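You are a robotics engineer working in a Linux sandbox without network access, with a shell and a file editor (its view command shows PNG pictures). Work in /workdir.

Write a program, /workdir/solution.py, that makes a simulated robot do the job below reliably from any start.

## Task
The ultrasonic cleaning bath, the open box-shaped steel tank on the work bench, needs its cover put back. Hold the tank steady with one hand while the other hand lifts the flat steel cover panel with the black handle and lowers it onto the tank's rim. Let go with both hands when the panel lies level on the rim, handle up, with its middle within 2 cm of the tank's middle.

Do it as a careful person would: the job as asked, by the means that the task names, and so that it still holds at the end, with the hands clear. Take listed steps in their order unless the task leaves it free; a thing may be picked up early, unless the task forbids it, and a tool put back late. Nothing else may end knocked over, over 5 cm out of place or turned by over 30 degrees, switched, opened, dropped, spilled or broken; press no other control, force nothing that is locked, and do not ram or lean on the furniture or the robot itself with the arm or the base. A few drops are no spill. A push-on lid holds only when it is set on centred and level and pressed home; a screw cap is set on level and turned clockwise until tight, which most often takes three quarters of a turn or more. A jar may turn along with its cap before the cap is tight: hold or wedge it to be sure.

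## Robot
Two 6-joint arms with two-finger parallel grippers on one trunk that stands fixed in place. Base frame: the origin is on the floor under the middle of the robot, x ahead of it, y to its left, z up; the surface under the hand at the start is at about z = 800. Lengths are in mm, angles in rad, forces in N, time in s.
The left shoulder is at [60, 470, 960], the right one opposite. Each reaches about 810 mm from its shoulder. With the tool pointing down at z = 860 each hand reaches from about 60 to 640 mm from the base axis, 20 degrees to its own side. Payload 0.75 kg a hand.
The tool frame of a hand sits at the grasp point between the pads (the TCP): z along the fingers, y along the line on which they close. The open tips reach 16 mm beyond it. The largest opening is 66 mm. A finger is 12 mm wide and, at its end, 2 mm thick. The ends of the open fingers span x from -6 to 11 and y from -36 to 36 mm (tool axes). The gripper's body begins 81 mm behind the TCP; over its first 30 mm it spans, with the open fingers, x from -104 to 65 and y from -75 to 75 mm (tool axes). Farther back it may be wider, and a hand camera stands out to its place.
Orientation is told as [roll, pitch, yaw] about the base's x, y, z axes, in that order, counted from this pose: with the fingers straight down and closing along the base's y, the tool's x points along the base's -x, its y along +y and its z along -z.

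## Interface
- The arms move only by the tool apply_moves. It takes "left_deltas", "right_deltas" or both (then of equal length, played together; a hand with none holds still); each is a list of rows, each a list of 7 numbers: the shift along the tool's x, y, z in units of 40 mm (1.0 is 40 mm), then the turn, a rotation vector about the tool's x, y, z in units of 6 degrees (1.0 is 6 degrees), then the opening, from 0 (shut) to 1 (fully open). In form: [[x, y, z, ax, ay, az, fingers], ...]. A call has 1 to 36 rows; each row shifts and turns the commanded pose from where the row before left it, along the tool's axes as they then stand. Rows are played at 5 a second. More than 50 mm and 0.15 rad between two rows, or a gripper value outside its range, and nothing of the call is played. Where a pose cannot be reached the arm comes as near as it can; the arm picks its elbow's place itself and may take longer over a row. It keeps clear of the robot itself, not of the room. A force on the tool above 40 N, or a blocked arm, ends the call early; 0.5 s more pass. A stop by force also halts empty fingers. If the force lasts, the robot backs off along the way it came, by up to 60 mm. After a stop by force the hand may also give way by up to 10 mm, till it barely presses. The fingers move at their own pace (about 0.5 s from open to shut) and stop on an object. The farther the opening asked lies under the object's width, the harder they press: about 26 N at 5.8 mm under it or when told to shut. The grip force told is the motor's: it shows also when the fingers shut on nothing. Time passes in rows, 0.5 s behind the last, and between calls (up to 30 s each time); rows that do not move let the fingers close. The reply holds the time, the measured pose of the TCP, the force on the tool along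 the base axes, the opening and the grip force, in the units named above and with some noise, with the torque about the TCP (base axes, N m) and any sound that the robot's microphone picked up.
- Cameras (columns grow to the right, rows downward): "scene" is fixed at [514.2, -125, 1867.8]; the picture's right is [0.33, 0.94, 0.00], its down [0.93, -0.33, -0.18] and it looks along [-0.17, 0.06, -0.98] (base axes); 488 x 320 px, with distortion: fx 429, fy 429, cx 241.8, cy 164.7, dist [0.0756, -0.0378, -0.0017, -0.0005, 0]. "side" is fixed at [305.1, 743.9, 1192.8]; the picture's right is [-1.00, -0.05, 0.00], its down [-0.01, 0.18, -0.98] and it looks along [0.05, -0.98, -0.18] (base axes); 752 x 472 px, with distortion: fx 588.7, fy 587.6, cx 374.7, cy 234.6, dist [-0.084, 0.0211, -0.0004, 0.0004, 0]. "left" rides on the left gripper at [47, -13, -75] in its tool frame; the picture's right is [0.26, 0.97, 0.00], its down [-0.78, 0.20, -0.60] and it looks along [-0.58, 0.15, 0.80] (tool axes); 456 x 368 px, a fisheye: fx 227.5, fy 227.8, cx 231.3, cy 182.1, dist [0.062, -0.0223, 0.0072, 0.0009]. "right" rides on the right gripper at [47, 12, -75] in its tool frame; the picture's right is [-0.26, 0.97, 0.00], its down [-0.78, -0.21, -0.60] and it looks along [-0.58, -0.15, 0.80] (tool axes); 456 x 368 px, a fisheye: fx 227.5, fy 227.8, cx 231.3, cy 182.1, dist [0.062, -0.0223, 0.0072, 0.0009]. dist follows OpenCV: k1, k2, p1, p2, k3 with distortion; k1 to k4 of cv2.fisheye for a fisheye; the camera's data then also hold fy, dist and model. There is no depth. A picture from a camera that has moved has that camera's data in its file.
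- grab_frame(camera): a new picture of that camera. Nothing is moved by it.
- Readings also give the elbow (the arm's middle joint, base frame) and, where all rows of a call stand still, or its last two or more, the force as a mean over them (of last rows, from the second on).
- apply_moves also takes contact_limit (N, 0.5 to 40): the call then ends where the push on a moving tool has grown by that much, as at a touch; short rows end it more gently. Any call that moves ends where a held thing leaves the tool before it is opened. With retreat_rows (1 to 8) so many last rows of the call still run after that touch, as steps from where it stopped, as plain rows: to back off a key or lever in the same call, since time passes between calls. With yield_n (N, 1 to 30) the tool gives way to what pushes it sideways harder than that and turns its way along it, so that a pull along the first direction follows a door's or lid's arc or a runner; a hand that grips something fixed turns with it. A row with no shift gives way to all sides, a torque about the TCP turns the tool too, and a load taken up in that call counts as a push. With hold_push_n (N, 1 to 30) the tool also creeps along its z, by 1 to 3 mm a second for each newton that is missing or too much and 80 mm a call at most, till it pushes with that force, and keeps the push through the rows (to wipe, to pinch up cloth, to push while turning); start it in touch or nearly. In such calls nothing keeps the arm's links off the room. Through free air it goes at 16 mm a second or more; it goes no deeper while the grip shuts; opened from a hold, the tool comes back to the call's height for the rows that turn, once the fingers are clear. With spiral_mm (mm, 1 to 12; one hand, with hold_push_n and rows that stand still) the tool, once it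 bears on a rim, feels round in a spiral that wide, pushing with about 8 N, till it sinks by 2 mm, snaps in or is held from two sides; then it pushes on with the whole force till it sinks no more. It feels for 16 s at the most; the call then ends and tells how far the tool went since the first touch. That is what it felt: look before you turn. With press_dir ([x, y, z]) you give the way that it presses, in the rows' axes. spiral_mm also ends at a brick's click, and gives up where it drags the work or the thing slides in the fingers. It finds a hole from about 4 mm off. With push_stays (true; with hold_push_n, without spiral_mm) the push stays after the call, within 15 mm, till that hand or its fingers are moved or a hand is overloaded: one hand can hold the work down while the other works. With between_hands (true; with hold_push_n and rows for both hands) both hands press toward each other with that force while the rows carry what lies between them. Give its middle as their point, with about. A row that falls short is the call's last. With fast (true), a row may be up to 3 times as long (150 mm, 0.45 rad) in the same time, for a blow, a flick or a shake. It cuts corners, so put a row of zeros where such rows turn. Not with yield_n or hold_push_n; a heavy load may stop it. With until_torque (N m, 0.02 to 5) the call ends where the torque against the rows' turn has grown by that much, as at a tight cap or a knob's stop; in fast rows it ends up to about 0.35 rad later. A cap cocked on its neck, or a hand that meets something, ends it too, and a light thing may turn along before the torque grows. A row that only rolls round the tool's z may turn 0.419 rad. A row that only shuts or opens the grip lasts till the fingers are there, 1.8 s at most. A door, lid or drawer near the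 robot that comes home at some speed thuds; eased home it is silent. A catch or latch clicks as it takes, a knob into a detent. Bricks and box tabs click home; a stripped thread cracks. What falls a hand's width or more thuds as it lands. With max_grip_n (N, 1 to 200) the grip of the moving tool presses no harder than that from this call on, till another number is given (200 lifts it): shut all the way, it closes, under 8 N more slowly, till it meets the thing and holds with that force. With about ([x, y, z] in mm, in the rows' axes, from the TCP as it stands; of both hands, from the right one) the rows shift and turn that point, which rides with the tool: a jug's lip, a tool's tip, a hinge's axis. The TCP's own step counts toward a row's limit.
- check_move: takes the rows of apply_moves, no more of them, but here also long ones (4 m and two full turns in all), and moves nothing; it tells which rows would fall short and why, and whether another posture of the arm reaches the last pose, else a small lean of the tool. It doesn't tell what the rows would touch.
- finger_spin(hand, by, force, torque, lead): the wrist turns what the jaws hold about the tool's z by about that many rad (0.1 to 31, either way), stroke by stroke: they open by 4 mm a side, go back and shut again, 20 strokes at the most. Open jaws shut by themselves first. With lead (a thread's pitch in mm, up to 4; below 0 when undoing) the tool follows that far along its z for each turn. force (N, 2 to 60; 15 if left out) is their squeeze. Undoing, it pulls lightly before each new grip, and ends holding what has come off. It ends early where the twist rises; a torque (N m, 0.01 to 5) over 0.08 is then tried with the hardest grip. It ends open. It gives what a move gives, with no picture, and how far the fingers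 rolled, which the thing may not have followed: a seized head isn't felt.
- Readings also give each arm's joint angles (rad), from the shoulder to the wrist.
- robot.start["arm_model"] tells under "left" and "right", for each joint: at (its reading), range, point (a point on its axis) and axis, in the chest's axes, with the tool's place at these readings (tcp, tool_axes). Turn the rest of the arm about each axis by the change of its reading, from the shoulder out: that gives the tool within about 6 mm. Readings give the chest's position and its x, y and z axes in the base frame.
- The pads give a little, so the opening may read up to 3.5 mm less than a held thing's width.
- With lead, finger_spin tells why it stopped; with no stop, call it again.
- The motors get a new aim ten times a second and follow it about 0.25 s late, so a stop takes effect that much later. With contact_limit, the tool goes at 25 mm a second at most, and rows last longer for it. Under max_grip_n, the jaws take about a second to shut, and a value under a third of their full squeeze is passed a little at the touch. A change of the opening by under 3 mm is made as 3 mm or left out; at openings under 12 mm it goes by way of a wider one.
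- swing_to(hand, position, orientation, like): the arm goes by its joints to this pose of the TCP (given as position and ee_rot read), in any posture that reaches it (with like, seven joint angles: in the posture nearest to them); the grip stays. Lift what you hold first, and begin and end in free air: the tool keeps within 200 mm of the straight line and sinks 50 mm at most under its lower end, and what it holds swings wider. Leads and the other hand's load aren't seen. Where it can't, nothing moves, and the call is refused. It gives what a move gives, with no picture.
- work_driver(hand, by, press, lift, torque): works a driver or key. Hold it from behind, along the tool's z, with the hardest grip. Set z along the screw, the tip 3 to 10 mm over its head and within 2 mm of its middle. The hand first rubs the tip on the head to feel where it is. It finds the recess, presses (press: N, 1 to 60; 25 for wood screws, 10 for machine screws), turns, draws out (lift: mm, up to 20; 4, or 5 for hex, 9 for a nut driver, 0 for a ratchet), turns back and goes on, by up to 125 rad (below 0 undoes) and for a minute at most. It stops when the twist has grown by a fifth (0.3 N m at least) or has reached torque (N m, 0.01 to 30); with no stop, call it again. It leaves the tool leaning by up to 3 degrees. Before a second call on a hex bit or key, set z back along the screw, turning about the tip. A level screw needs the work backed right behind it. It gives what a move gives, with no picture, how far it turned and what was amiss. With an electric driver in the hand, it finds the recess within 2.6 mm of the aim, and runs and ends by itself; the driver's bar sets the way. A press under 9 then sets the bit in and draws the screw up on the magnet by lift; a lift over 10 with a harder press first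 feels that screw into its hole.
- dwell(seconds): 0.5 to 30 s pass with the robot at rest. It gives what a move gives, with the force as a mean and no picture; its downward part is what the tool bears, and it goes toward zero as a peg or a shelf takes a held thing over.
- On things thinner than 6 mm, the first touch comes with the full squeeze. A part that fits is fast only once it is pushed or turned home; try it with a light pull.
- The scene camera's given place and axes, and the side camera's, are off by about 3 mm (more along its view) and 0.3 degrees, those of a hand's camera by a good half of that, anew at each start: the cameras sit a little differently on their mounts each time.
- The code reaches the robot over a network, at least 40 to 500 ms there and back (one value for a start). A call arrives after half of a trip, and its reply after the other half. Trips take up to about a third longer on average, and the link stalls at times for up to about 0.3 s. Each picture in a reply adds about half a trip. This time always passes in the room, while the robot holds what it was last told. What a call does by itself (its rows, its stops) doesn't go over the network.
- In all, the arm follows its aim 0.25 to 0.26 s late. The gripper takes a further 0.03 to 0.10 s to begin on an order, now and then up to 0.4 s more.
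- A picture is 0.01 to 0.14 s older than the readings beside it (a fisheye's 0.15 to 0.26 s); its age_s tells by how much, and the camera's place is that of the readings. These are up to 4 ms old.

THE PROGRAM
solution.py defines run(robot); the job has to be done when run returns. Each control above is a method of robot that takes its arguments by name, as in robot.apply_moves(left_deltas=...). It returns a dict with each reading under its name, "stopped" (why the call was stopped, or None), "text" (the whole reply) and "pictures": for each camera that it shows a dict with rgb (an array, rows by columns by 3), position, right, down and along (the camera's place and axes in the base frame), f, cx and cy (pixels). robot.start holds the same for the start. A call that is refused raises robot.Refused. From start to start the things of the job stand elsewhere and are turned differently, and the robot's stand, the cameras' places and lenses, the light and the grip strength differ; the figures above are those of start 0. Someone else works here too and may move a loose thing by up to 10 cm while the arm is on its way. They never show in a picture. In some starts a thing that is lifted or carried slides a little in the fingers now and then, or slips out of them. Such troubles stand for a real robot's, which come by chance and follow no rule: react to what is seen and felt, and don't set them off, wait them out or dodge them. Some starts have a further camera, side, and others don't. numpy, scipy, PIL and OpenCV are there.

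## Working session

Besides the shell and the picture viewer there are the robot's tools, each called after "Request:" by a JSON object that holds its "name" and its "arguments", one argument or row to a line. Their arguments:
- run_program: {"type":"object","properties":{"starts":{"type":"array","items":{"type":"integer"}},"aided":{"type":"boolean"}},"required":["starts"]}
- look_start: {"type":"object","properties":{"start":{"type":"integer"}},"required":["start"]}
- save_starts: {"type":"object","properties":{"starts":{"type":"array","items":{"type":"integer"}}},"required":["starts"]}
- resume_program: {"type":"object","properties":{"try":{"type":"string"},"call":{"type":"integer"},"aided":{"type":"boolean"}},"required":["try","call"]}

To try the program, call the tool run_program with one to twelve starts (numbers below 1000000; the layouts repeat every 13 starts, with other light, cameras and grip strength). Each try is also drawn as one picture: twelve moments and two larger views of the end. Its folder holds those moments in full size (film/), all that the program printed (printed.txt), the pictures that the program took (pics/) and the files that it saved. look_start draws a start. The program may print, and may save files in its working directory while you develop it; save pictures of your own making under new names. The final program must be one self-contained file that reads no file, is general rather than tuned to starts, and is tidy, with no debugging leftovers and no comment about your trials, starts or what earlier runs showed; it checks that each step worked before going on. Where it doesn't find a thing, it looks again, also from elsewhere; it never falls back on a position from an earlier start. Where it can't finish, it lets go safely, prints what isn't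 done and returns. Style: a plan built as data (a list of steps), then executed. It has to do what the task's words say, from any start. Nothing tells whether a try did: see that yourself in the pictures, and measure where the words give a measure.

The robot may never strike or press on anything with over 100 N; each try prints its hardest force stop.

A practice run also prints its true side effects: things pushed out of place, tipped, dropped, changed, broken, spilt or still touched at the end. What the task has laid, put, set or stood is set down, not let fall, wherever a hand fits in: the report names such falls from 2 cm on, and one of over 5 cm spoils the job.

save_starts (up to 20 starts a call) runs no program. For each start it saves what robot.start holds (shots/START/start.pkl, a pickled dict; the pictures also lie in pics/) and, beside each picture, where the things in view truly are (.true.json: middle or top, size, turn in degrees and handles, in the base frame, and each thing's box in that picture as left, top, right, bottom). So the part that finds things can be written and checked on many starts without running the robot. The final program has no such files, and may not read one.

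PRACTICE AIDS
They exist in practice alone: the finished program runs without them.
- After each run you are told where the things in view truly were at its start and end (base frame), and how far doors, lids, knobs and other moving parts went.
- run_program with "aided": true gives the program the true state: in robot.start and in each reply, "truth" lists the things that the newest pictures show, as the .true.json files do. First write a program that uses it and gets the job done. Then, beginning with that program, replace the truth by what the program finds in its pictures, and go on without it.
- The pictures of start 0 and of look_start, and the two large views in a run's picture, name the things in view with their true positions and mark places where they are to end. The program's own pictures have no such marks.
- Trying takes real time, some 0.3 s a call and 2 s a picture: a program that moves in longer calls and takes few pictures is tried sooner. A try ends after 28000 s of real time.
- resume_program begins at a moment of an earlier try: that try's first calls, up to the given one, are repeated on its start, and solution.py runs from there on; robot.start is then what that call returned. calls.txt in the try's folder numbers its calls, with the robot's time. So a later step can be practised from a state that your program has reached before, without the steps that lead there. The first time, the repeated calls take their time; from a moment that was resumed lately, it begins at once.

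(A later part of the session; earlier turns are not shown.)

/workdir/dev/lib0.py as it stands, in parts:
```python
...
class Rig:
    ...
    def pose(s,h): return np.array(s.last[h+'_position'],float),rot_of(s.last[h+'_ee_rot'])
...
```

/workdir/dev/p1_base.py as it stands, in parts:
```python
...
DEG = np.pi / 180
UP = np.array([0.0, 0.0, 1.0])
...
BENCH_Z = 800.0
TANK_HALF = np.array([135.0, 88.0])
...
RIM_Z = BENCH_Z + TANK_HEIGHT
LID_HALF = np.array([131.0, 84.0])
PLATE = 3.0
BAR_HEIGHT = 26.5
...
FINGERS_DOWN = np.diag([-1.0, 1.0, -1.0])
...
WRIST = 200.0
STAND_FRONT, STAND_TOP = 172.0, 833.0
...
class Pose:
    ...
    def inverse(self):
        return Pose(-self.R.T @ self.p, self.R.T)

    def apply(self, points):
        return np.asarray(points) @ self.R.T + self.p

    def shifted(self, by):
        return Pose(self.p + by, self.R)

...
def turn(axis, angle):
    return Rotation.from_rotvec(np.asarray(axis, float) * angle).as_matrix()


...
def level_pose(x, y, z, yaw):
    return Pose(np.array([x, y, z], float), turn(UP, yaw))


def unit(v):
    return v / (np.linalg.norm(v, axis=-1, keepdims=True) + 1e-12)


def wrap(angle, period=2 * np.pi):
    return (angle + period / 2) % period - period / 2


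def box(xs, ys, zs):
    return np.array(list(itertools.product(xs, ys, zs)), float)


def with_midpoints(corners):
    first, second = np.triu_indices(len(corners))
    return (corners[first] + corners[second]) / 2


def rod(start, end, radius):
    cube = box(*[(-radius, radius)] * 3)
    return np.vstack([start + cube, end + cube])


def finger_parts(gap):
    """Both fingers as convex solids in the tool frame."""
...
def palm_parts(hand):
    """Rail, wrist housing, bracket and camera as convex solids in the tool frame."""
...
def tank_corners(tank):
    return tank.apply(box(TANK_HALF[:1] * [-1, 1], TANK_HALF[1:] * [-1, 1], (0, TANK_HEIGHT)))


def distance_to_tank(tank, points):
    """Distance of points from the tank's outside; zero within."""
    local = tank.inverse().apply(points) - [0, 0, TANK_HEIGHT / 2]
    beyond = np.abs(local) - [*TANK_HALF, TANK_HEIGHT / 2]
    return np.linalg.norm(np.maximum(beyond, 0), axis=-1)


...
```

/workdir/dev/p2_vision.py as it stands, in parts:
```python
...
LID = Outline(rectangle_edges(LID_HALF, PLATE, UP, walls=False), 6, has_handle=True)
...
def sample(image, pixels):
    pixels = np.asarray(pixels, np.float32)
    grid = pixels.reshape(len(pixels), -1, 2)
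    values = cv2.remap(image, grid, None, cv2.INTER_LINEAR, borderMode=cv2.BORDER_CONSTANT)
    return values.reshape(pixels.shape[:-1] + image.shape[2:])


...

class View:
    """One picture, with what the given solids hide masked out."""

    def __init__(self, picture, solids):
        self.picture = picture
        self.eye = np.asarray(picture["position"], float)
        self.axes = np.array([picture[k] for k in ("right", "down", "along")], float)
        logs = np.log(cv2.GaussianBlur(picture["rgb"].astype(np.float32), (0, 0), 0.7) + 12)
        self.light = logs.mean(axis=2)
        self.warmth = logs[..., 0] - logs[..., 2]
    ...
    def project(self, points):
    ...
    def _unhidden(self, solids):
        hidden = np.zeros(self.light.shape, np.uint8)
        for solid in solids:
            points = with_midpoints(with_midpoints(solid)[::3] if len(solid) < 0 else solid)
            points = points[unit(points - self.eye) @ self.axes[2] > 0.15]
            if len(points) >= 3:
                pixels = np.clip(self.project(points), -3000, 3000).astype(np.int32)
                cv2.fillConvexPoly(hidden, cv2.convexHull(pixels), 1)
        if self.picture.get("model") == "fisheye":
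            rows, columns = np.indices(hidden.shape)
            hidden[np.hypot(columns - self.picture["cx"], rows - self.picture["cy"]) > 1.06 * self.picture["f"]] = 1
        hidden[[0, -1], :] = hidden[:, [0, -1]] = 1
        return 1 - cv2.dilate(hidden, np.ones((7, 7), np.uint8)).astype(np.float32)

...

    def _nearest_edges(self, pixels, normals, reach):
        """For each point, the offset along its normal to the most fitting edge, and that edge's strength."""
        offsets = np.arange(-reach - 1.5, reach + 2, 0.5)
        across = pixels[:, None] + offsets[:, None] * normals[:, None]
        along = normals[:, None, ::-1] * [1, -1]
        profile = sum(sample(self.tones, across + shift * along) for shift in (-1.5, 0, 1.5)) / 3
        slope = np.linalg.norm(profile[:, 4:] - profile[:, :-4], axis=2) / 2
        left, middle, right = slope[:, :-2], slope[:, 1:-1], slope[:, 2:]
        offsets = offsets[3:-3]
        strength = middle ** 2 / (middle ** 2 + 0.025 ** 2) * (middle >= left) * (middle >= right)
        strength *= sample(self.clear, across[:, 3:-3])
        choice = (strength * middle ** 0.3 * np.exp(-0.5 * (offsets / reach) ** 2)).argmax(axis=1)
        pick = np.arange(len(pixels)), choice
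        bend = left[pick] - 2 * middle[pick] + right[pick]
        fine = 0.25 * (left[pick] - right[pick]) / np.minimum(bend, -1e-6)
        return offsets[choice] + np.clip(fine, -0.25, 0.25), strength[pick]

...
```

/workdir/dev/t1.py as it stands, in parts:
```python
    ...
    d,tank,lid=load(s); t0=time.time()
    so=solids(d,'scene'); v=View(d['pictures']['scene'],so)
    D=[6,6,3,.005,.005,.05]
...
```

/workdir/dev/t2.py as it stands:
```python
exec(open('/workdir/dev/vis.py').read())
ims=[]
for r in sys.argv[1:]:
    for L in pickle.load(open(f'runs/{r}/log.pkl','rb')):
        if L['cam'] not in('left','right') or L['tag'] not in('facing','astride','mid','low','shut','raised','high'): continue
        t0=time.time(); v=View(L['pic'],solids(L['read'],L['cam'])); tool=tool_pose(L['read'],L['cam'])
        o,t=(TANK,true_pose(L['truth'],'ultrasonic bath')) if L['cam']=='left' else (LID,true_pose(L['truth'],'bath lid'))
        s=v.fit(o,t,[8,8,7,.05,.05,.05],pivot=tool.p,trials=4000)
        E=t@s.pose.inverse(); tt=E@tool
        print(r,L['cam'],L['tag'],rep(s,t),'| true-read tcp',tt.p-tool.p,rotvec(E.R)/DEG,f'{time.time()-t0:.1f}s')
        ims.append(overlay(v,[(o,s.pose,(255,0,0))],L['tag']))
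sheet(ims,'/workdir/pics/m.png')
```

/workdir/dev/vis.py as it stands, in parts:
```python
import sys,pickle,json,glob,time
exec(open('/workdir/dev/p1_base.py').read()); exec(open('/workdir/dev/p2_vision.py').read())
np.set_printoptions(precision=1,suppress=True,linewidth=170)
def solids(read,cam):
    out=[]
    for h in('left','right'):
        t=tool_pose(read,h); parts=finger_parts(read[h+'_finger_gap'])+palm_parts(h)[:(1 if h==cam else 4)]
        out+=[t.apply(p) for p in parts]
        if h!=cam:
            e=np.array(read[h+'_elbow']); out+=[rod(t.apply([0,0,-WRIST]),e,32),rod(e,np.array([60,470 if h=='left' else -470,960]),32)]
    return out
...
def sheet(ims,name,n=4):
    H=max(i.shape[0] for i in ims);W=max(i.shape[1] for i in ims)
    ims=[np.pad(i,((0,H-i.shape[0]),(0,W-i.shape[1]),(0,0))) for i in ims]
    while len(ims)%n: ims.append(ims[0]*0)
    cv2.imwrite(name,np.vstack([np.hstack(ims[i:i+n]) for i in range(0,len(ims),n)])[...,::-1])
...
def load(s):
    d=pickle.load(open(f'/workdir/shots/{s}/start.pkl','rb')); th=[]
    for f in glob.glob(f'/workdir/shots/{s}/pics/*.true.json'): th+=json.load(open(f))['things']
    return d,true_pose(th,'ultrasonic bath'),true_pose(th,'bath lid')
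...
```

View /workdir/pics/m.png

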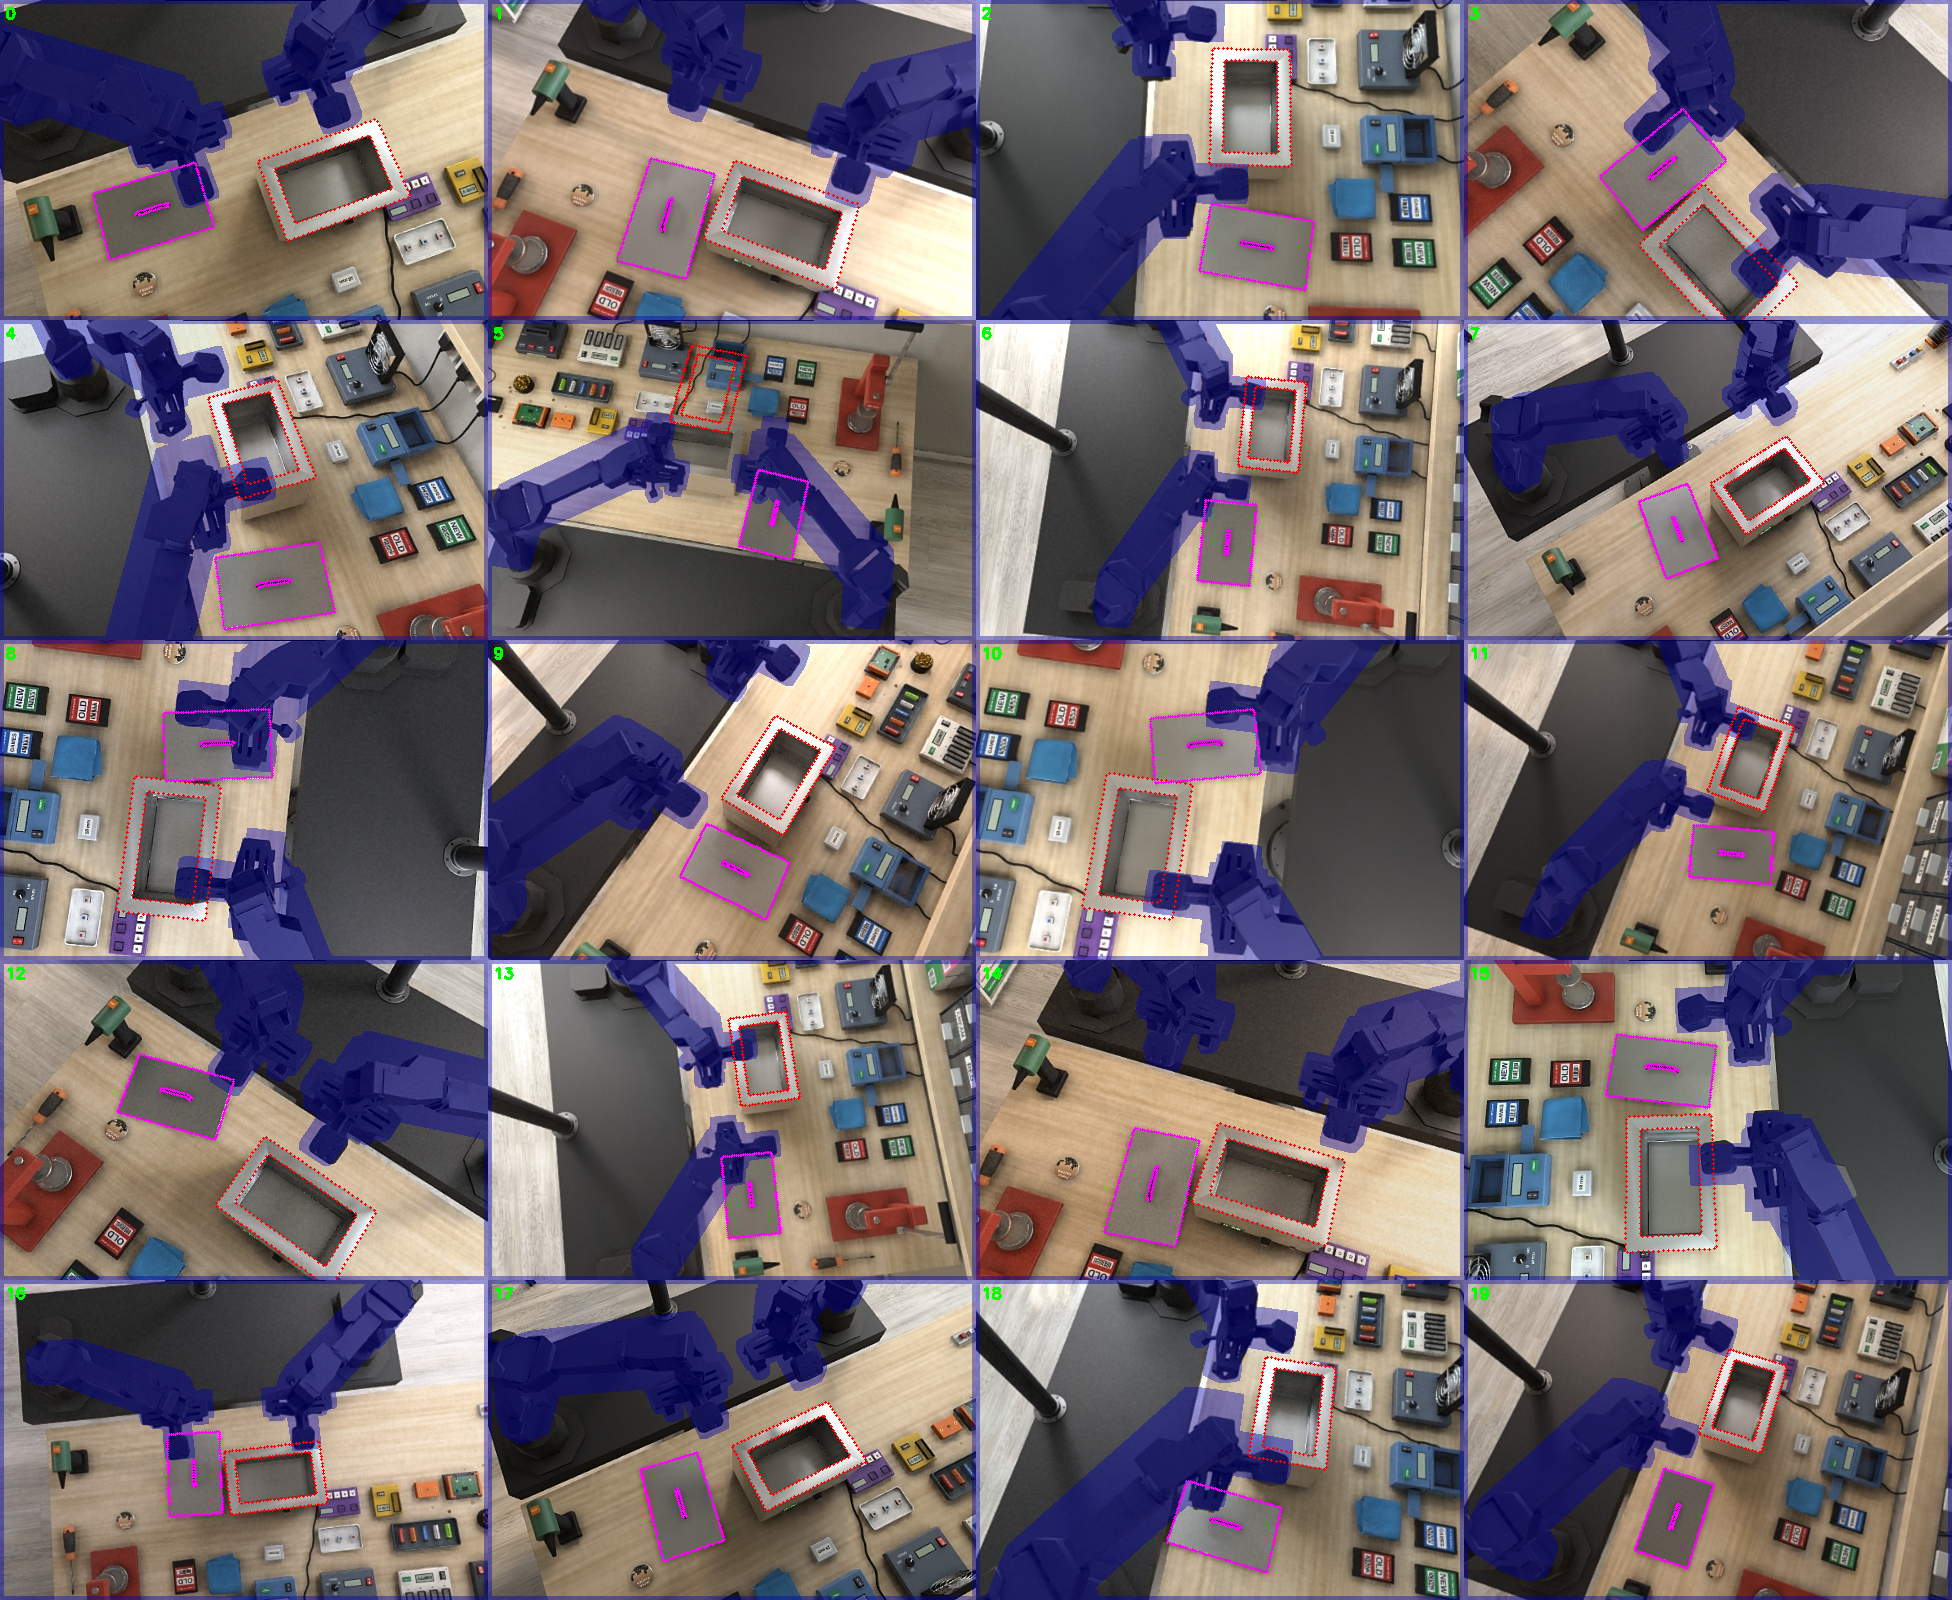

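```bash
cd /workdir; python3 - <<'E'
s=open('dev/p2_vision.py').read()
s=s.replace('''class View:
''','''def distinct_best(pixels, scores, count):
    """Indices of the best trials, leaving out those that look like a better one."""
    chosen, left = [], np.argsort(-scores)[:400]
    while len(left) and len(chosen) < count:
        chosen.append(left[0])
        left = left[np.median(np.linalg.norm(pixels[left] - pixels[left[0]], axis=2), axis=1) > 6]
    return chosen


class View:
''',1)
s=s.replace("with_midpoints(with_midpoints(solid)[::3] if len(solid) < 0 else solid)","with_midpoints(solid)")
open('dev/p2_vision.py','w').write(s)
E
python3 dev/t2.py 003_start1 004_start0
```

```text
003_start1 left facing d=[ 7.1  8.9 -7.8] dyaw=1.2 tilt=0.9 m=0.88 n=84 h=0.00 sp=2.0 | true-read tcp [-5.2 -4.7  4.7] [-0.7 -0.6 -1.2] 0.2s
003_start1 left astride d=[ 6.4  8.5 -3.9] dyaw=1.0 tilt=1.3 m=0.88 n=74 h=0.00 sp=1.7 | true-read tcp [-5.4 -4.   0.4] [-1.2 -0.5 -1.1] 0.1s
003_start1 right high d=[18.3  8.5  6.8] dyaw=0.2 tilt=3.5 m=0.98 n=149 h=1.00 sp=1.7 | true-read tcp [-1.8 -4.  -4.7] [-0.9  3.4 -0.3] 0.1s
003_start1 right mid d=[ 5.1  1.3 -5.4] dyaw=1.0 tilt=1.6 m=0.87 n=110 h=0.90 sp=2.0 | true-read tcp [-2.  -3.   5.6] [ 0.8  1.3 -1. ] 0.1s
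003_start1 right low d=[ 3.   1.1 -2.7] dyaw=1.2 tilt=1.7 m=0.85 n=90 h=1.00 sp=2.0 | true-read tcp [-0.7 -0.8  2.8] [-0.2  1.7 -1.2] 0.1s
003_start1 right astride d=[ 2.8  1.1 -4.2] dyaw=1.0 tilt=1.5 m=0.86 n=81 h=0.95 sp=1.0 | true-read tcp [-1.7 -1.2  4.2] [ 0.1  1.5 -1. ] 0.1s
003_start1 right shut d=[-3.3  0.3 -3.4] dyaw=0.7 tilt=1.1 m=0.88 n=37 h=1.00 sp=2.1 | true-read tcp [ 3.9 -0.7  3.3] [ 0.4  1.  -0.7] 0.1s
003_start1 right raised d=[2.4 5.1 8.1] dyaw=0.3 tilt=1.0 m=0.93 n=39 h=1.00 sp=1.4 | true-read tcp [-1.8 -4.8 -8.2] [-0.5  0.9 -0.3] 0.1s
004_start0 left facing d=[27.5 27.8  7.2] dyaw=5.6 tilt=1.4 m=0.89 n=91 h=0.00 sp=1.9 | true-read tcp [-12.3 -16.9  -2.9] [ 1.4  0.3 -5.6] 0.1s
004_start0 left astride d=[29.5 22.7 11.8] dyaw=4.6 tilt=1.9 m=0.78 n=72 h=0.00 sp=2.0 | true-read tcp [-17.5 -17.6  -6.4] [ 1.7  1.  -4.6] 0.1s
```

View /workdir/pics/m.png

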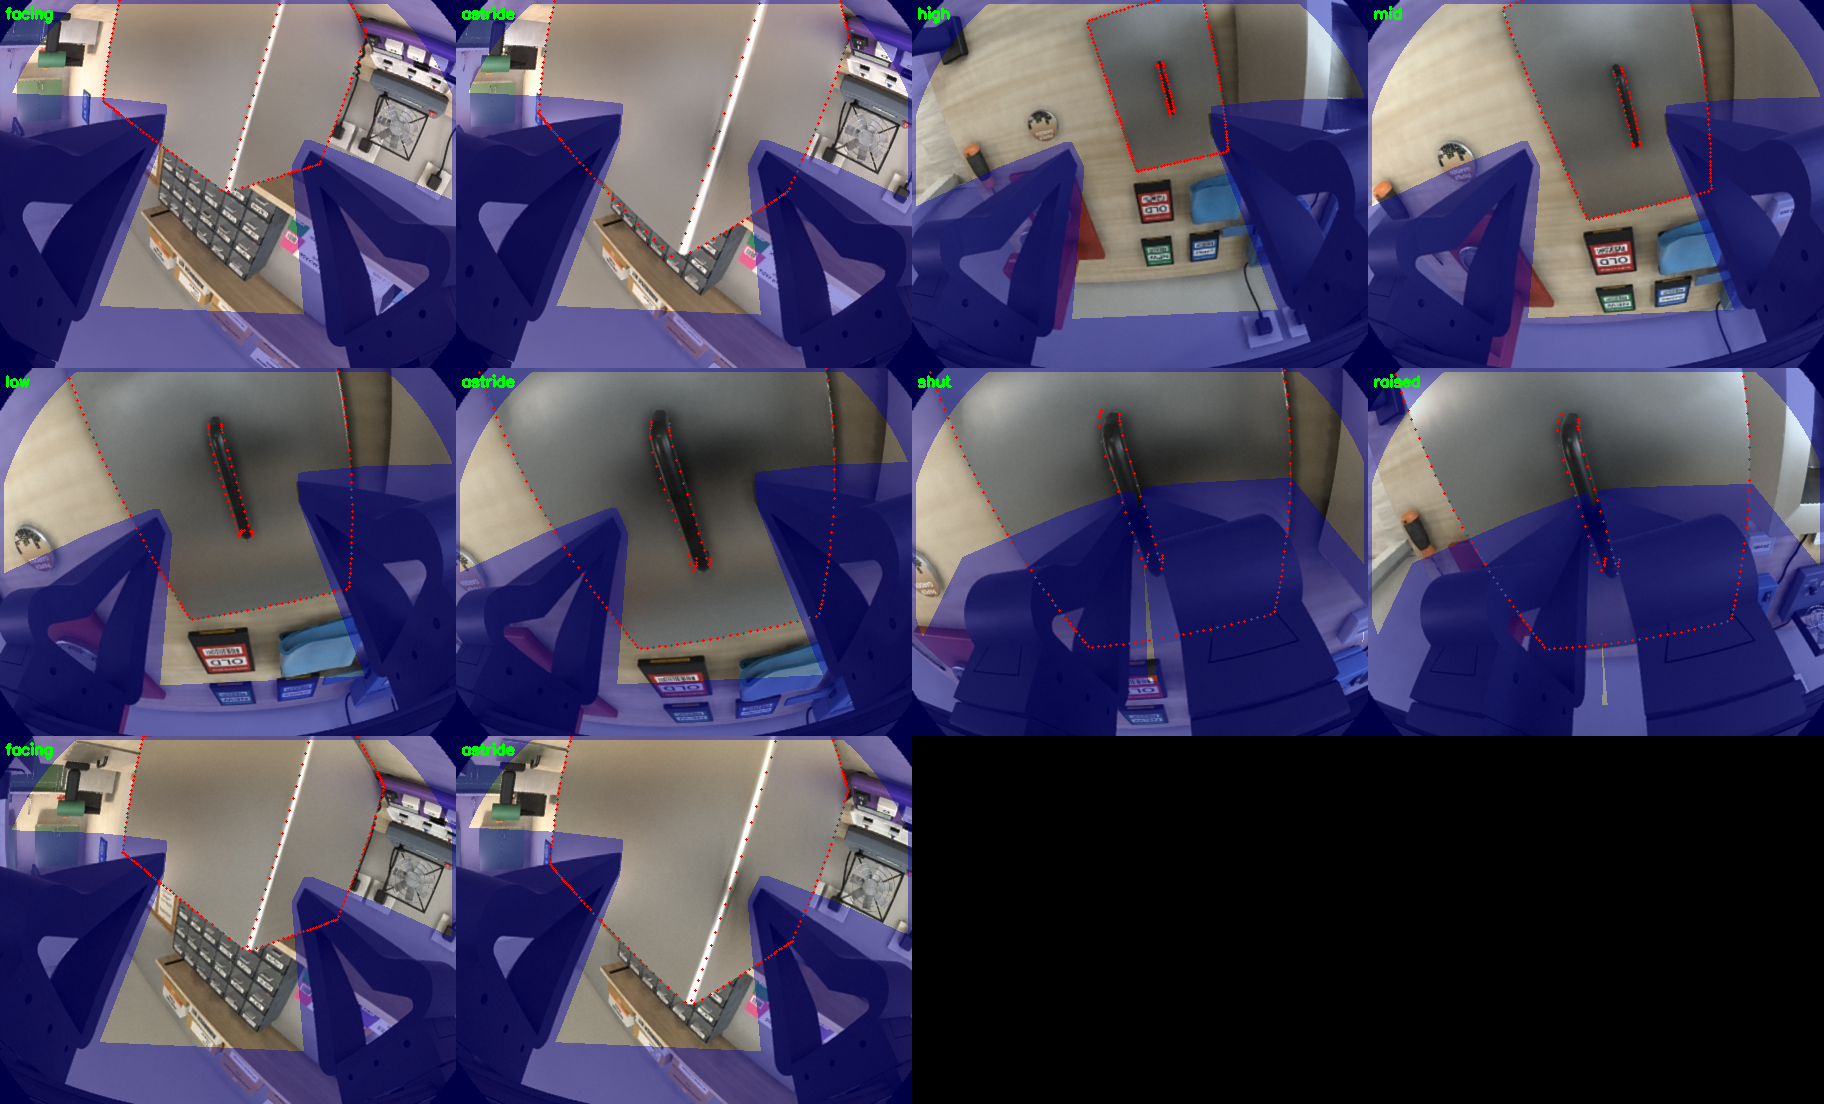

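```bash
cd /workdir; python3 - <<'E'
s=open('dev/p2_vision.py').read()
s=s.replace('''    def _nearest_edges(self''','''    def clutter(self, near):
        """A map of what is neither bare bench nor one of the known solids."""
        xs, ys = np.meshgrid(np.arange(STAND_FRONT + 40, 600, 10), np.arange(-300, 300, 10) + near[1])
        pixels = self.project(np.dstack([xs, ys, np.full(xs.shape, BENCH_Z)]))
        colours = np.dstack([self.light, self.warmth, self.greenness])
        bench = np.median(sample(colours, pixels)[sample(self.clear, pixels) > 0.99], axis=0)
        light, warmth, greenness = np.moveaxis(colours - bench, -1, 0)
        odd = (light < -1.0) | (warmth > 0.35) | (np.abs(greenness) > 0.12) | ((warmth < -0.3) & (light < -0.3))
        odd = cv2.morphologyEx((odd * self.clear).astype(np.float32), cv2.MORPH_OPEN, np.ones((3, 3)))
        odd = cv2.GaussianBlur(cv2.dilate(odd, np.ones((7, 7))), (0, 0), 3)

        def at(points):
            pixels = self.project(points)
            in_view = sample(np.ones_like(odd), pixels)
            return sample(odd, pixels) + 0.25 * (1 - in_view)

        return at

    def _nearest_edges(self''',1)
open('dev/p2_vision.py','w').write(s)
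E
cat > dev/p3_plan.py <<'E'

# ------------------------------------------------------- choosing the grip

ARM_SPAN = 605.0        # shoulder to wrist, with the elbow straight
EASY_SPAN = 562.0       # beyond this the elbow's friction swamps the force reading
LONGEST_SPAN = 596.0
CARRY_Z = RIM_Z + 55
LOOK_BACK = 75.0
STAND = box((-250, STAND_FRONT), (-620, 620), (BENCH_Z - 20, STAND_TOP))
LID_SOLID = box(LID_HALF[:1] * [-1, 1], LID_HALF[1:] * [-1, 1], (0, BAR_HEIGHT))
PALM_POINTS = np.unique(np.vstack([with_midpoints(part) for part in palm_parts("right")]), axis=0)


def posture(shoulder, positions, rotations):
    """For tool poses: the span to the wrist, the wrist's bend, the forearm's and the hand's roll, and the forearm's direction."""
    across, along = rotations[..., 1], rotations[..., 2]
    reach = positions - WRIST * along - shoulder
    span = np.linalg.norm(reach, axis=-1)
    heading = np.arctan2(reach[..., 1], reach[..., 0])
    slope = np.arcsin(reach[..., 2] / span) - np.arccos(np.minimum(span / ARM_SPAN, 1))
    forearm = np.stack([np.cos(slope) * np.cos(heading), np.cos(slope) * np.sin(heading), np.sin(slope)], axis=-1)
    elbow_axis = np.stack([-np.sin(heading), np.cos(heading), 0 * heading], axis=-1)
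    wrist_axis = unit(np.cross(forearm, along))
    bend = np.arccos(np.clip((forearm * along).sum(-1), -1, 1))
    forearm_roll = np.arccos(np.clip((wrist_axis * elbow_axis).sum(-1), -1, 1))
    hand_roll = np.arccos(np.clip((wrist_axis * across).sum(-1), -1, 1))
    return span, bend, forearm_roll, hand_roll, forearm


@dataclass(frozen=True)
class Grip:
    """The hand on the handle: leaning along the bar, rolled about it, and set off from its middle."""
    lean: float
    roll: float
    offset: float

    @property
    def retreat(self):
        """The way off the bar, in the cover's frame."""
        return turn([1, 0, 0], self.roll) @ UP

    @property
    def tool(self):
        """The tool's pose in the cover's frame."""
        R = turn([1, 0, 0], self.roll) @ turn([0, 1, 0], -self.lean) @ FINGERS_DOWN
        return Pose(np.array([self.offset, 0, BAR_HEIGHT]) + 1.5 * self.retreat, R)

    @property
    def gap(self):
        """The widest useful opening at which the lower finger still clears the plate."""
        room = self.tool.apply(finger_parts(0)[0][:4] * [[1, 0, 1]])[:, 2].min() - PLATE - 3
        return float(np.clip(2 * (room / max(abs(np.sin(self.roll)), 0.01) - 2), 0, 48))

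    def backed(self, lid, distance):
        return lid @ self.tool.shifted(distance * self.retreat)


def seat_on(tank, shoulder):
    """The cover's pose on the rim, with its x pointing away from the shoulder."""
    away = (tank.p - shoulder) @ tank.R[:, 0] > 0
    return level_pose(*tank.p[:2], RIM_Z, tank.yaw + (0 if away else np.pi))


def bearing(shoulder, pose):
    """The pose's yaw, unwrapped about the arm's heading towards it."""
    heading = np.arctan2(*(pose.p - shoulder)[1::-1])
    return heading + wrap(pose.yaw - heading)


def lift_path(lid, tank):
    """The cover's poses from where it lies up to carrying height, drawing away from the tank's wall."""
    path = [lid.shifted(25 * UP)]
    aside = np.zeros(3)
    if lid.p[2] < RIM_Z - 20:
        edge = lid.apply(LID.points)
        local = tank.inverse().apply(edge[distance_to_tank(tank, edge).argmin()])[:2]
        wall = np.argmax(np.abs(local) - TANK_HALF)
        aside = tank.R[:, wall] * np.sign(local[wall]) * max(0, 45 - distance_to_tank(tank, edge).min())
        path.append(lid.shifted(aside + 65 * UP))
    return path + [level_pose(*(lid.p + aside)[:2], CARRY_Z, lid.yaw)]


def carry_path(start, seat, shoulder):
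    """The cover's poses at carrying height from start to over its seat."""
    first, last = bearing(shoulder, start), bearing(shoulder, seat)
    return [level_pose(*(start.p + share * (seat.p - start.p))[:2], CARRY_Z, first + share * (last - first))
            for share in np.linspace(0, 1, 11)[1:]]


def choose_grip(lid, tank, shoulder, clutter):
    """The cheapest grip that clears the surroundings and reaches the seat, with the cover's pose to match."""
    seat = seat_on(tank, shoulder)
    grips = [Grip(lean * DEG, roll * DEG, offset) for lean in range(20, 59, 2) for roll in range(-38, 11, 3)
             for offset in (0, -6, -12, -18)]
    grips = [g for g in grips if g.gap >= 26 and g.tool.apply(PALM_POINTS)[:, 2].min() > PLATE + 7]
    in_lid = np.array([g.tool.p for g in grips]), np.array([g.tool.R for g in grips])
    retreats = np.array([g.retreat for g in grips])
    awkwardness = np.array([(g.lean / (45 * DEG)) ** 4 + (g.roll / (25 * DEG)) ** 2 + (g.offset / 12) ** 2 for g in grips])

    def tools(poses, back=0.0):
        positions = np.stack([pose.apply(in_lid[0] + back * retreats) for pose in poses], axis=1)
        return positions, np.stack([pose.R @ in_lid[1] for pose in poses], axis=1)

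    def short_of(values, least, scale):
        return (np.maximum(least - values, 0).reshape(len(grips), -1).max(axis=1) / scale) ** 2

    best = None
    for turned in (lid, lid @ level_pose(0, 0, 0, np.pi)):
        lift = lift_path(turned, tank)
        route = [turned, lift[0], turned.shifted((CARRY_Z - lid.p[2]) / 2 * UP), *lift[1:]]
        span, bend, forearm_roll, hand_roll, _ = posture(shoulder, *tools(route + carry_path(lift[-1], seat, shoulder)))
        cost = (awkwardness + short_of(-span, -EASY_SPAN, 9) + short_of(span, 190, 10)
                + short_of(bend, 0.45, 0.1) + short_of(-bend, -1.85, 0.08)
                + short_of(-forearm_roll, -2.3, 0.15) + short_of(-hand_roll, -2.5, 0.1))
        for back in (0, LOOK_BACK):
            positions, rotations = (a[:, 0] for a in tools([turned], back))
            forearm = posture(shoulder, positions, rotations)[4]
            wrist = positions - WRIST * rotations[..., 2]
            arm = wrist[:, None, None] - forearm[:, None, None] * np.array([40, 90, 140])[:, None, None] + rod(0, 0, 25)[:8]
            points = np.concatenate([PALM_POINTS @ rotations.transpose(0, 2, 1) + positions[:, None],
                                     arm.reshape(len(grips), -1, 3)], axis=1)
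            over_stand = np.hypot(np.maximum(points[..., 0] - STAND_FRONT, 0), np.maximum(points[..., 2] - STAND_TOP, 0))
            cost += short_of(over_stand, 30, 6)
            if lid.p[2] < RIM_Z - 20:
                cost += short_of(distance_to_tank(tank, points), 35, 6)
                beyond_lid = (np.abs(turned.inverse().apply(points)[..., :2]) > LID_HALF - 10).any(axis=-1)
                cost += 15 * (clutter(points) * beyond_lid * (points[..., 2] < RIM_Z + 20)).max(axis=1) ** 2
        index = cost.argmin()
        if best is None or cost[index] < best[0]:
            best = cost[index], grips[index], turned
    return best

E
cat >> dev/vis.py <<'E'
exec(open('/workdir/dev/p3_plan.py').read())
E
cat > dev/t3.py <<'E'
exec(open('/workdir/dev/vis.py').read())
S=np.array([60,-470,960.]); ims=[]
for s in map(int,sys.argv[1:]):
    d,tank,lid=load(s); t0=time.time()
    v=View(d['pictures']['scene'],solids(d,'scene')+[tank_corners(tank),STAND,lid.apply(LID_SOLID)])
    cl=v.clutter(lid.p)
    c,g,l=choose_grip(lid,tank,S,cl)
    seat=seat_on(tank,S); T=seat.shifted((CARRY_Z-RIM_Z)*UP)@g.tool; T0=l@g.tool
    a=posture(S,T.p,T.R); b=posture(S,T0.p,T0.R)
    print(s,f'cost {c:.1f} lean {g.lean/DEG:.0f} roll {g.roll/DEG:.0f} off {g.offset} gap {g.gap:.0f} yaw {l.yaw/DEG:.0f} palm {g.tool.apply(PALM_POINTS)[:,2].min()-PLATE:.0f} | hover span {a[0]:.0f} bend {a[1]:.2f} | pick span {b[0]:.0f} bend {b[1]:.2f} q4 {b[2]:.2f} q6 {b[3]:.2f} tankclr {distance_to_tank(tank,T0.apply(PALM_POINTS)).min():.0f}  {time.time()-t0:.1f}s')
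    im=v.picture['rgb'].copy()
    odd=[c.cell_contents for c in cl.__closure__ if isinstance(c.cell_contents,np.ndarray)][0]
    im=(im*(1-.5*odd[...,None])+odd[...,None]*[120,0,0]).astype(np.uint8)
    for u in v.project(T0.apply(PALM_POINTS)): cv2.circle(im,(int(u[0]),int(u[1])),1,(0,255,0),-1)
    cv2.putText(im,str(s),(5,18),0,0.5,(0,255,0),2); ims.append(im)
sheet([ims[i] for i in (0,3,5,6,12,13,17,19)] if len(ims)>19 else ims,'/workdir/pics/m.png')
E
python3 dev/t3.py $(seq 0 19)
```

```text
0 cost 30.7 lean 56 roll -8 off -6 gap 48 yaw -92 palm 14 | hover span 585 bend 0.94 | pick span 469 bend 1.71 q4 0.51 q6 2.52 tankclr 62  0.2s
1 cost 7.5 lean 56 roll -11 off -18 gap 40 yaw 7 palm 13 | hover span 573 bend 0.87 | pick span 401 bend 0.72 q4 1.67 q6 2.08 tankclr 44  0.2s
2 cost 1.7 lean 48 roll -14 off 0 gap 26 yaw -8 palm 27 | hover span 564 bend 0.91 | pick span 385 bend 0.79 q4 1.34 q6 1.87 tankclr 66  0.2s
3 cost 33.3 lean 58 roll -20 off -18 gap 26 yaw -3 palm 9 | hover span 593 bend 0.81 | pick span 453 bend 1.16 q4 1.24 q6 1.87 tankclr 32  0.2s
4 cost 5.1 lean 54 roll -17 off -12 gap 26 yaw -8 palm 16 | hover span 573 bend 0.82 | pick span 364 bend 1.02 q4 1.30 q6 2.07 tankclr 73  0.2s
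5 cost 1.7 lean 48 roll -14 off 0 gap 26 yaw -5 palm 27 | hover span 564 bend 0.91 | pick span 321 bend 0.93 q4 1.22 q6 2.11 tankclr 78  0.2s
6 cost 31.9 lean 56 roll -5 off -12 gap 48 yaw 91 palm 15 | hover span 585 bend 0.98 | pick span 291 bend 0.98 q4 1.41 q6 2.72 tankclr 263  0.2s
7 cost 43.0 lean 58 roll -20 off -18 gap 26 yaw -11 palm 9 | hover span 590 bend 0.87 | pick span 422 bend 1.14 q4 1.26 q6 1.95 tankclr 47  0.2s
8 cost 2.5 lean 52 roll -5 off -6 gap 48 yaw 8 palm 22 | hover span 566 bend 0.99 | pick span 305 bend 0.70 q4 1.76 q6 2.39 tankclr 59  0.2s
9 cost 33.6 lean 58 roll -8 off -18 gap 48 yaw 6 palm 10 | hover span 608 bend 1.08 | pick span 433 bend 0.80 q4 1.55 q6 2.07 tankclr 36  0.2s
10 cost 18.5 lean 58 roll -20 off -18 gap 26 yaw 13 palm 9 | hover span 590 bend 0.87 | pick span 333 bend 0.88 q4 1.76 q6 2.18 tankclr 99  0.2s
11 cost 18.3 lean 58 roll -20 off -18 gap 26 yaw 15 palm 9 | hover span 593 bend 0.81 | pick span 414 bend 0.75 q4 1.74 q6 1.94 tankclr 69  0.2s
12 cost 11.2 lean 56 roll -11 off -12 gap 40 yaw -71 palm 13 | hover span 577 bend 0.88 | pick span 433 bend 1.54 q4 0.68 q6 2.37 tankclr 52  0.2s
13 cost 30.7 lean 56 roll -8 off -6 gap 48 yaw -92 palm 14 | hover span 585 bend 0.94 | pick span 469 bend 1.71 q4 0.51 q6 2.52 tankclr 62  0.2s
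14 cost 7.5 lean 56 roll -11 off -18 gap 40 yaw 7 palm 13 | hover span 573 bend 0.87 | pick span 401 bend 0.72 q4 1.67 q6 2.08 tankclr 44  0.2s
15 cost 1.7 lean 48 roll -14 off 0 gap 26 yaw -8 palm 27 | hover span 564 bend 0.91 | pick span 385 bend 0.79 q4 1.34 q6 1.87 tankclr 66  0.2s
16 cost 30.1 lean 58 roll -11 off -18 gap 43 yaw -3 palm 10 | hover span 604 bend 1.01 | pick span 437 bend 1.06 q4 1.29 q6 2.05 tankclr 37  0.2s
17 cost 5.1 lean 54 roll -17 off -12 gap 26 yaw -8 palm 16 | hover span 573 bend 0.82 | pick span 364 bend 1.02 q4 1.30 q6 2.07 tankclr 73  0.2s
18 cost 1.7 lean 48 roll -14 off 0 gap 26 yaw -5 palm 27 | hover span 564 bend 0.91 | pick span 321 bend 0.93 q4 1.22 q6 2.11 tankclr 78  0.2s
19 cost 30.3 lean 56 roll -2 off -12 gap 48 yaw 91 palm 15 | hover span 589 bend 1.03 | pick span 297 bend 1.00 q4 1.37 q6 2.65 tankclr 263  0.2s
```

```bash
cd /workdir; ls; ls dev runs; cat dev/p1_base.py
```

```text
dev
pics
runs
shots
solution.py
start0
summ.py
dev:
cam.py
e1.py
e2.py
e3.py
kin.py
lib0.py
p1_base.py
p2_vision.py
p3_plan.py
t1.py
t2.py
t3.py
vis.py

runs:
002_start0
003_start1
004_start0
"""Puts the cover back on the ultrasonic bath.

The left hand holds the tank by a vertical corner, below the rim. The right hand
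takes the cover by its handle, slanted far enough to reach over the tank, and
lowers it onto the rim. Lengths are in mm and angles in rad, in the base frame.
"""
import itertools
from dataclasses import dataclass

import cv2
import numpy as np
from scipy.spatial.transform import Rotation

DEG = np.pi / 180
UP = np.array([0.0, 0.0, 1.0])

# The work.
BENCH_Z = 800.0
TANK_HALF = np.array([135.0, 88.0])
OPENING_HALF = np.array([107.0, 60.0])
TANK_HEIGHT = 180.0
TANK_FEET = 8.0
RIM_Z = BENCH_Z + TANK_HEIGHT
LID_HALF = np.array([131.0, 84.0])
PLATE = 3.0
BAR_HEIGHT = 26.5
BAR_RADIUS = 4.0
HANDLE_LINE = np.array([[x, 0.0, z] for x, z in (
    (-40, 4), (-36.5, 18), (-33, 24), (-27, BAR_HEIGHT),
    (27, BAR_HEIGHT), (33, 24), (36.5, 18), (40, 4))])

# The robot.
FINGERS_DOWN = np.diag([-1.0, 1.0, -1.0])
FULL_GAP = 66.0
TIP = 16.0
WRIST = 200.0
STAND_FRONT, STAND_TOP = 172.0, 833.0


class Trouble(Exception):
    """A step did not work."""


# ---------------------------------------------------------------- geometry

@dataclass(frozen=True)
class Pose:
    p: np.ndarray
    R: np.ndarray

    def __matmul__(self, other):
        return Pose(self.p + self.R @ other.p, self.R @ other.R)

    def inverse(self):
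        return Pose(-self.R.T @ self.p, self.R.T)

    def apply(self, points):
        return np.asarray(points) @ self.R.T + self.p

    def shifted(self, by):
        return Pose(self.p + by, self.R)

    @property
    def yaw(self):
        return np.arctan2(self.R[1, 0], self.R[0, 0])

    @property
    def tilt(self):
        return np.arccos(np.clip(self.R[2, 2], -1, 1))


def turn(axis, angle):
    return Rotation.from_rotvec(np.asarray(axis, float) * angle).as_matrix()


def rotvec(R):
    return Rotation.from_matrix(R).as_rotvec()


def level_pose(x, y, z, yaw):
    return Pose(np.array([x, y, z], float), turn(UP, yaw))


def unit(v):
    return v / (np.linalg.norm(v, axis=-1, keepdims=True) + 1e-12)


def wrap(angle, period=2 * np.pi):
    return (angle + period / 2) % period - period / 2


def box(xs, ys, zs):
    return np.array(list(itertools.product(xs, ys, zs)), float)


def with_midpoints(corners):
    first, second = np.triu_indices(len(corners))
    return (corners[first] + corners[second]) / 2


def rod(start, end, radius):
    cube = box(*[(-radius, radius)] * 3)
    return np.vstack([start + cube, end + cube])


def finger_parts(gap):
    """Both fingers as convex solids in the tool frame."""
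    inner = gap / 2
    finger = np.vstack([box((-3, 11), (inner, inner + 2), (TIP,)),
                        box((-28, 32), (inner + 4, inner + 27), (-45,)),
                        box((-22, 26), (inner + 5, inner + 28), (-81,))])
    return [finger, finger * [1, -1, 1]]


def palm_parts(hand):
    """Rail, wrist housing, bracket and camera as convex solids in the tool frame."""
    side = 1 if hand == "right" else -1
    return [box((-22, 24), (-75, 75), (-81, -105)),
            box((-33, 25), (-40, 40), (-105, -WRIST - 20)),
            box((-112, -35), (-22, 22), (-102, -142)),
            np.array([[53, 12 * side, -81]]) + 13 * np.vstack([np.eye(3), -np.eye(3)])]


def tank_corners(tank):
    return tank.apply(box(TANK_HALF[:1] * [-1, 1], TANK_HALF[1:] * [-1, 1], (0, TANK_HEIGHT)))


def distance_to_tank(tank, points):
    """Distance of points from the tank's outside; zero within."""
    local = tank.inverse().apply(points) - [0, 0, TANK_HEIGHT / 2]
    beyond = np.abs(local) - [*TANK_HALF, TANK_HEIGHT / 2]
    return np.linalg.norm(np.maximum(beyond, 0), axis=-1)


def tool_pose(reading, hand):
    angles = Rotation.from_euler("xyz", reading[f"{hand}_ee_rot"])
    return Pose(np.array(reading[f"{hand}_position"], float), angles.as_matrix() @ FINGERS_DOWN)
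```

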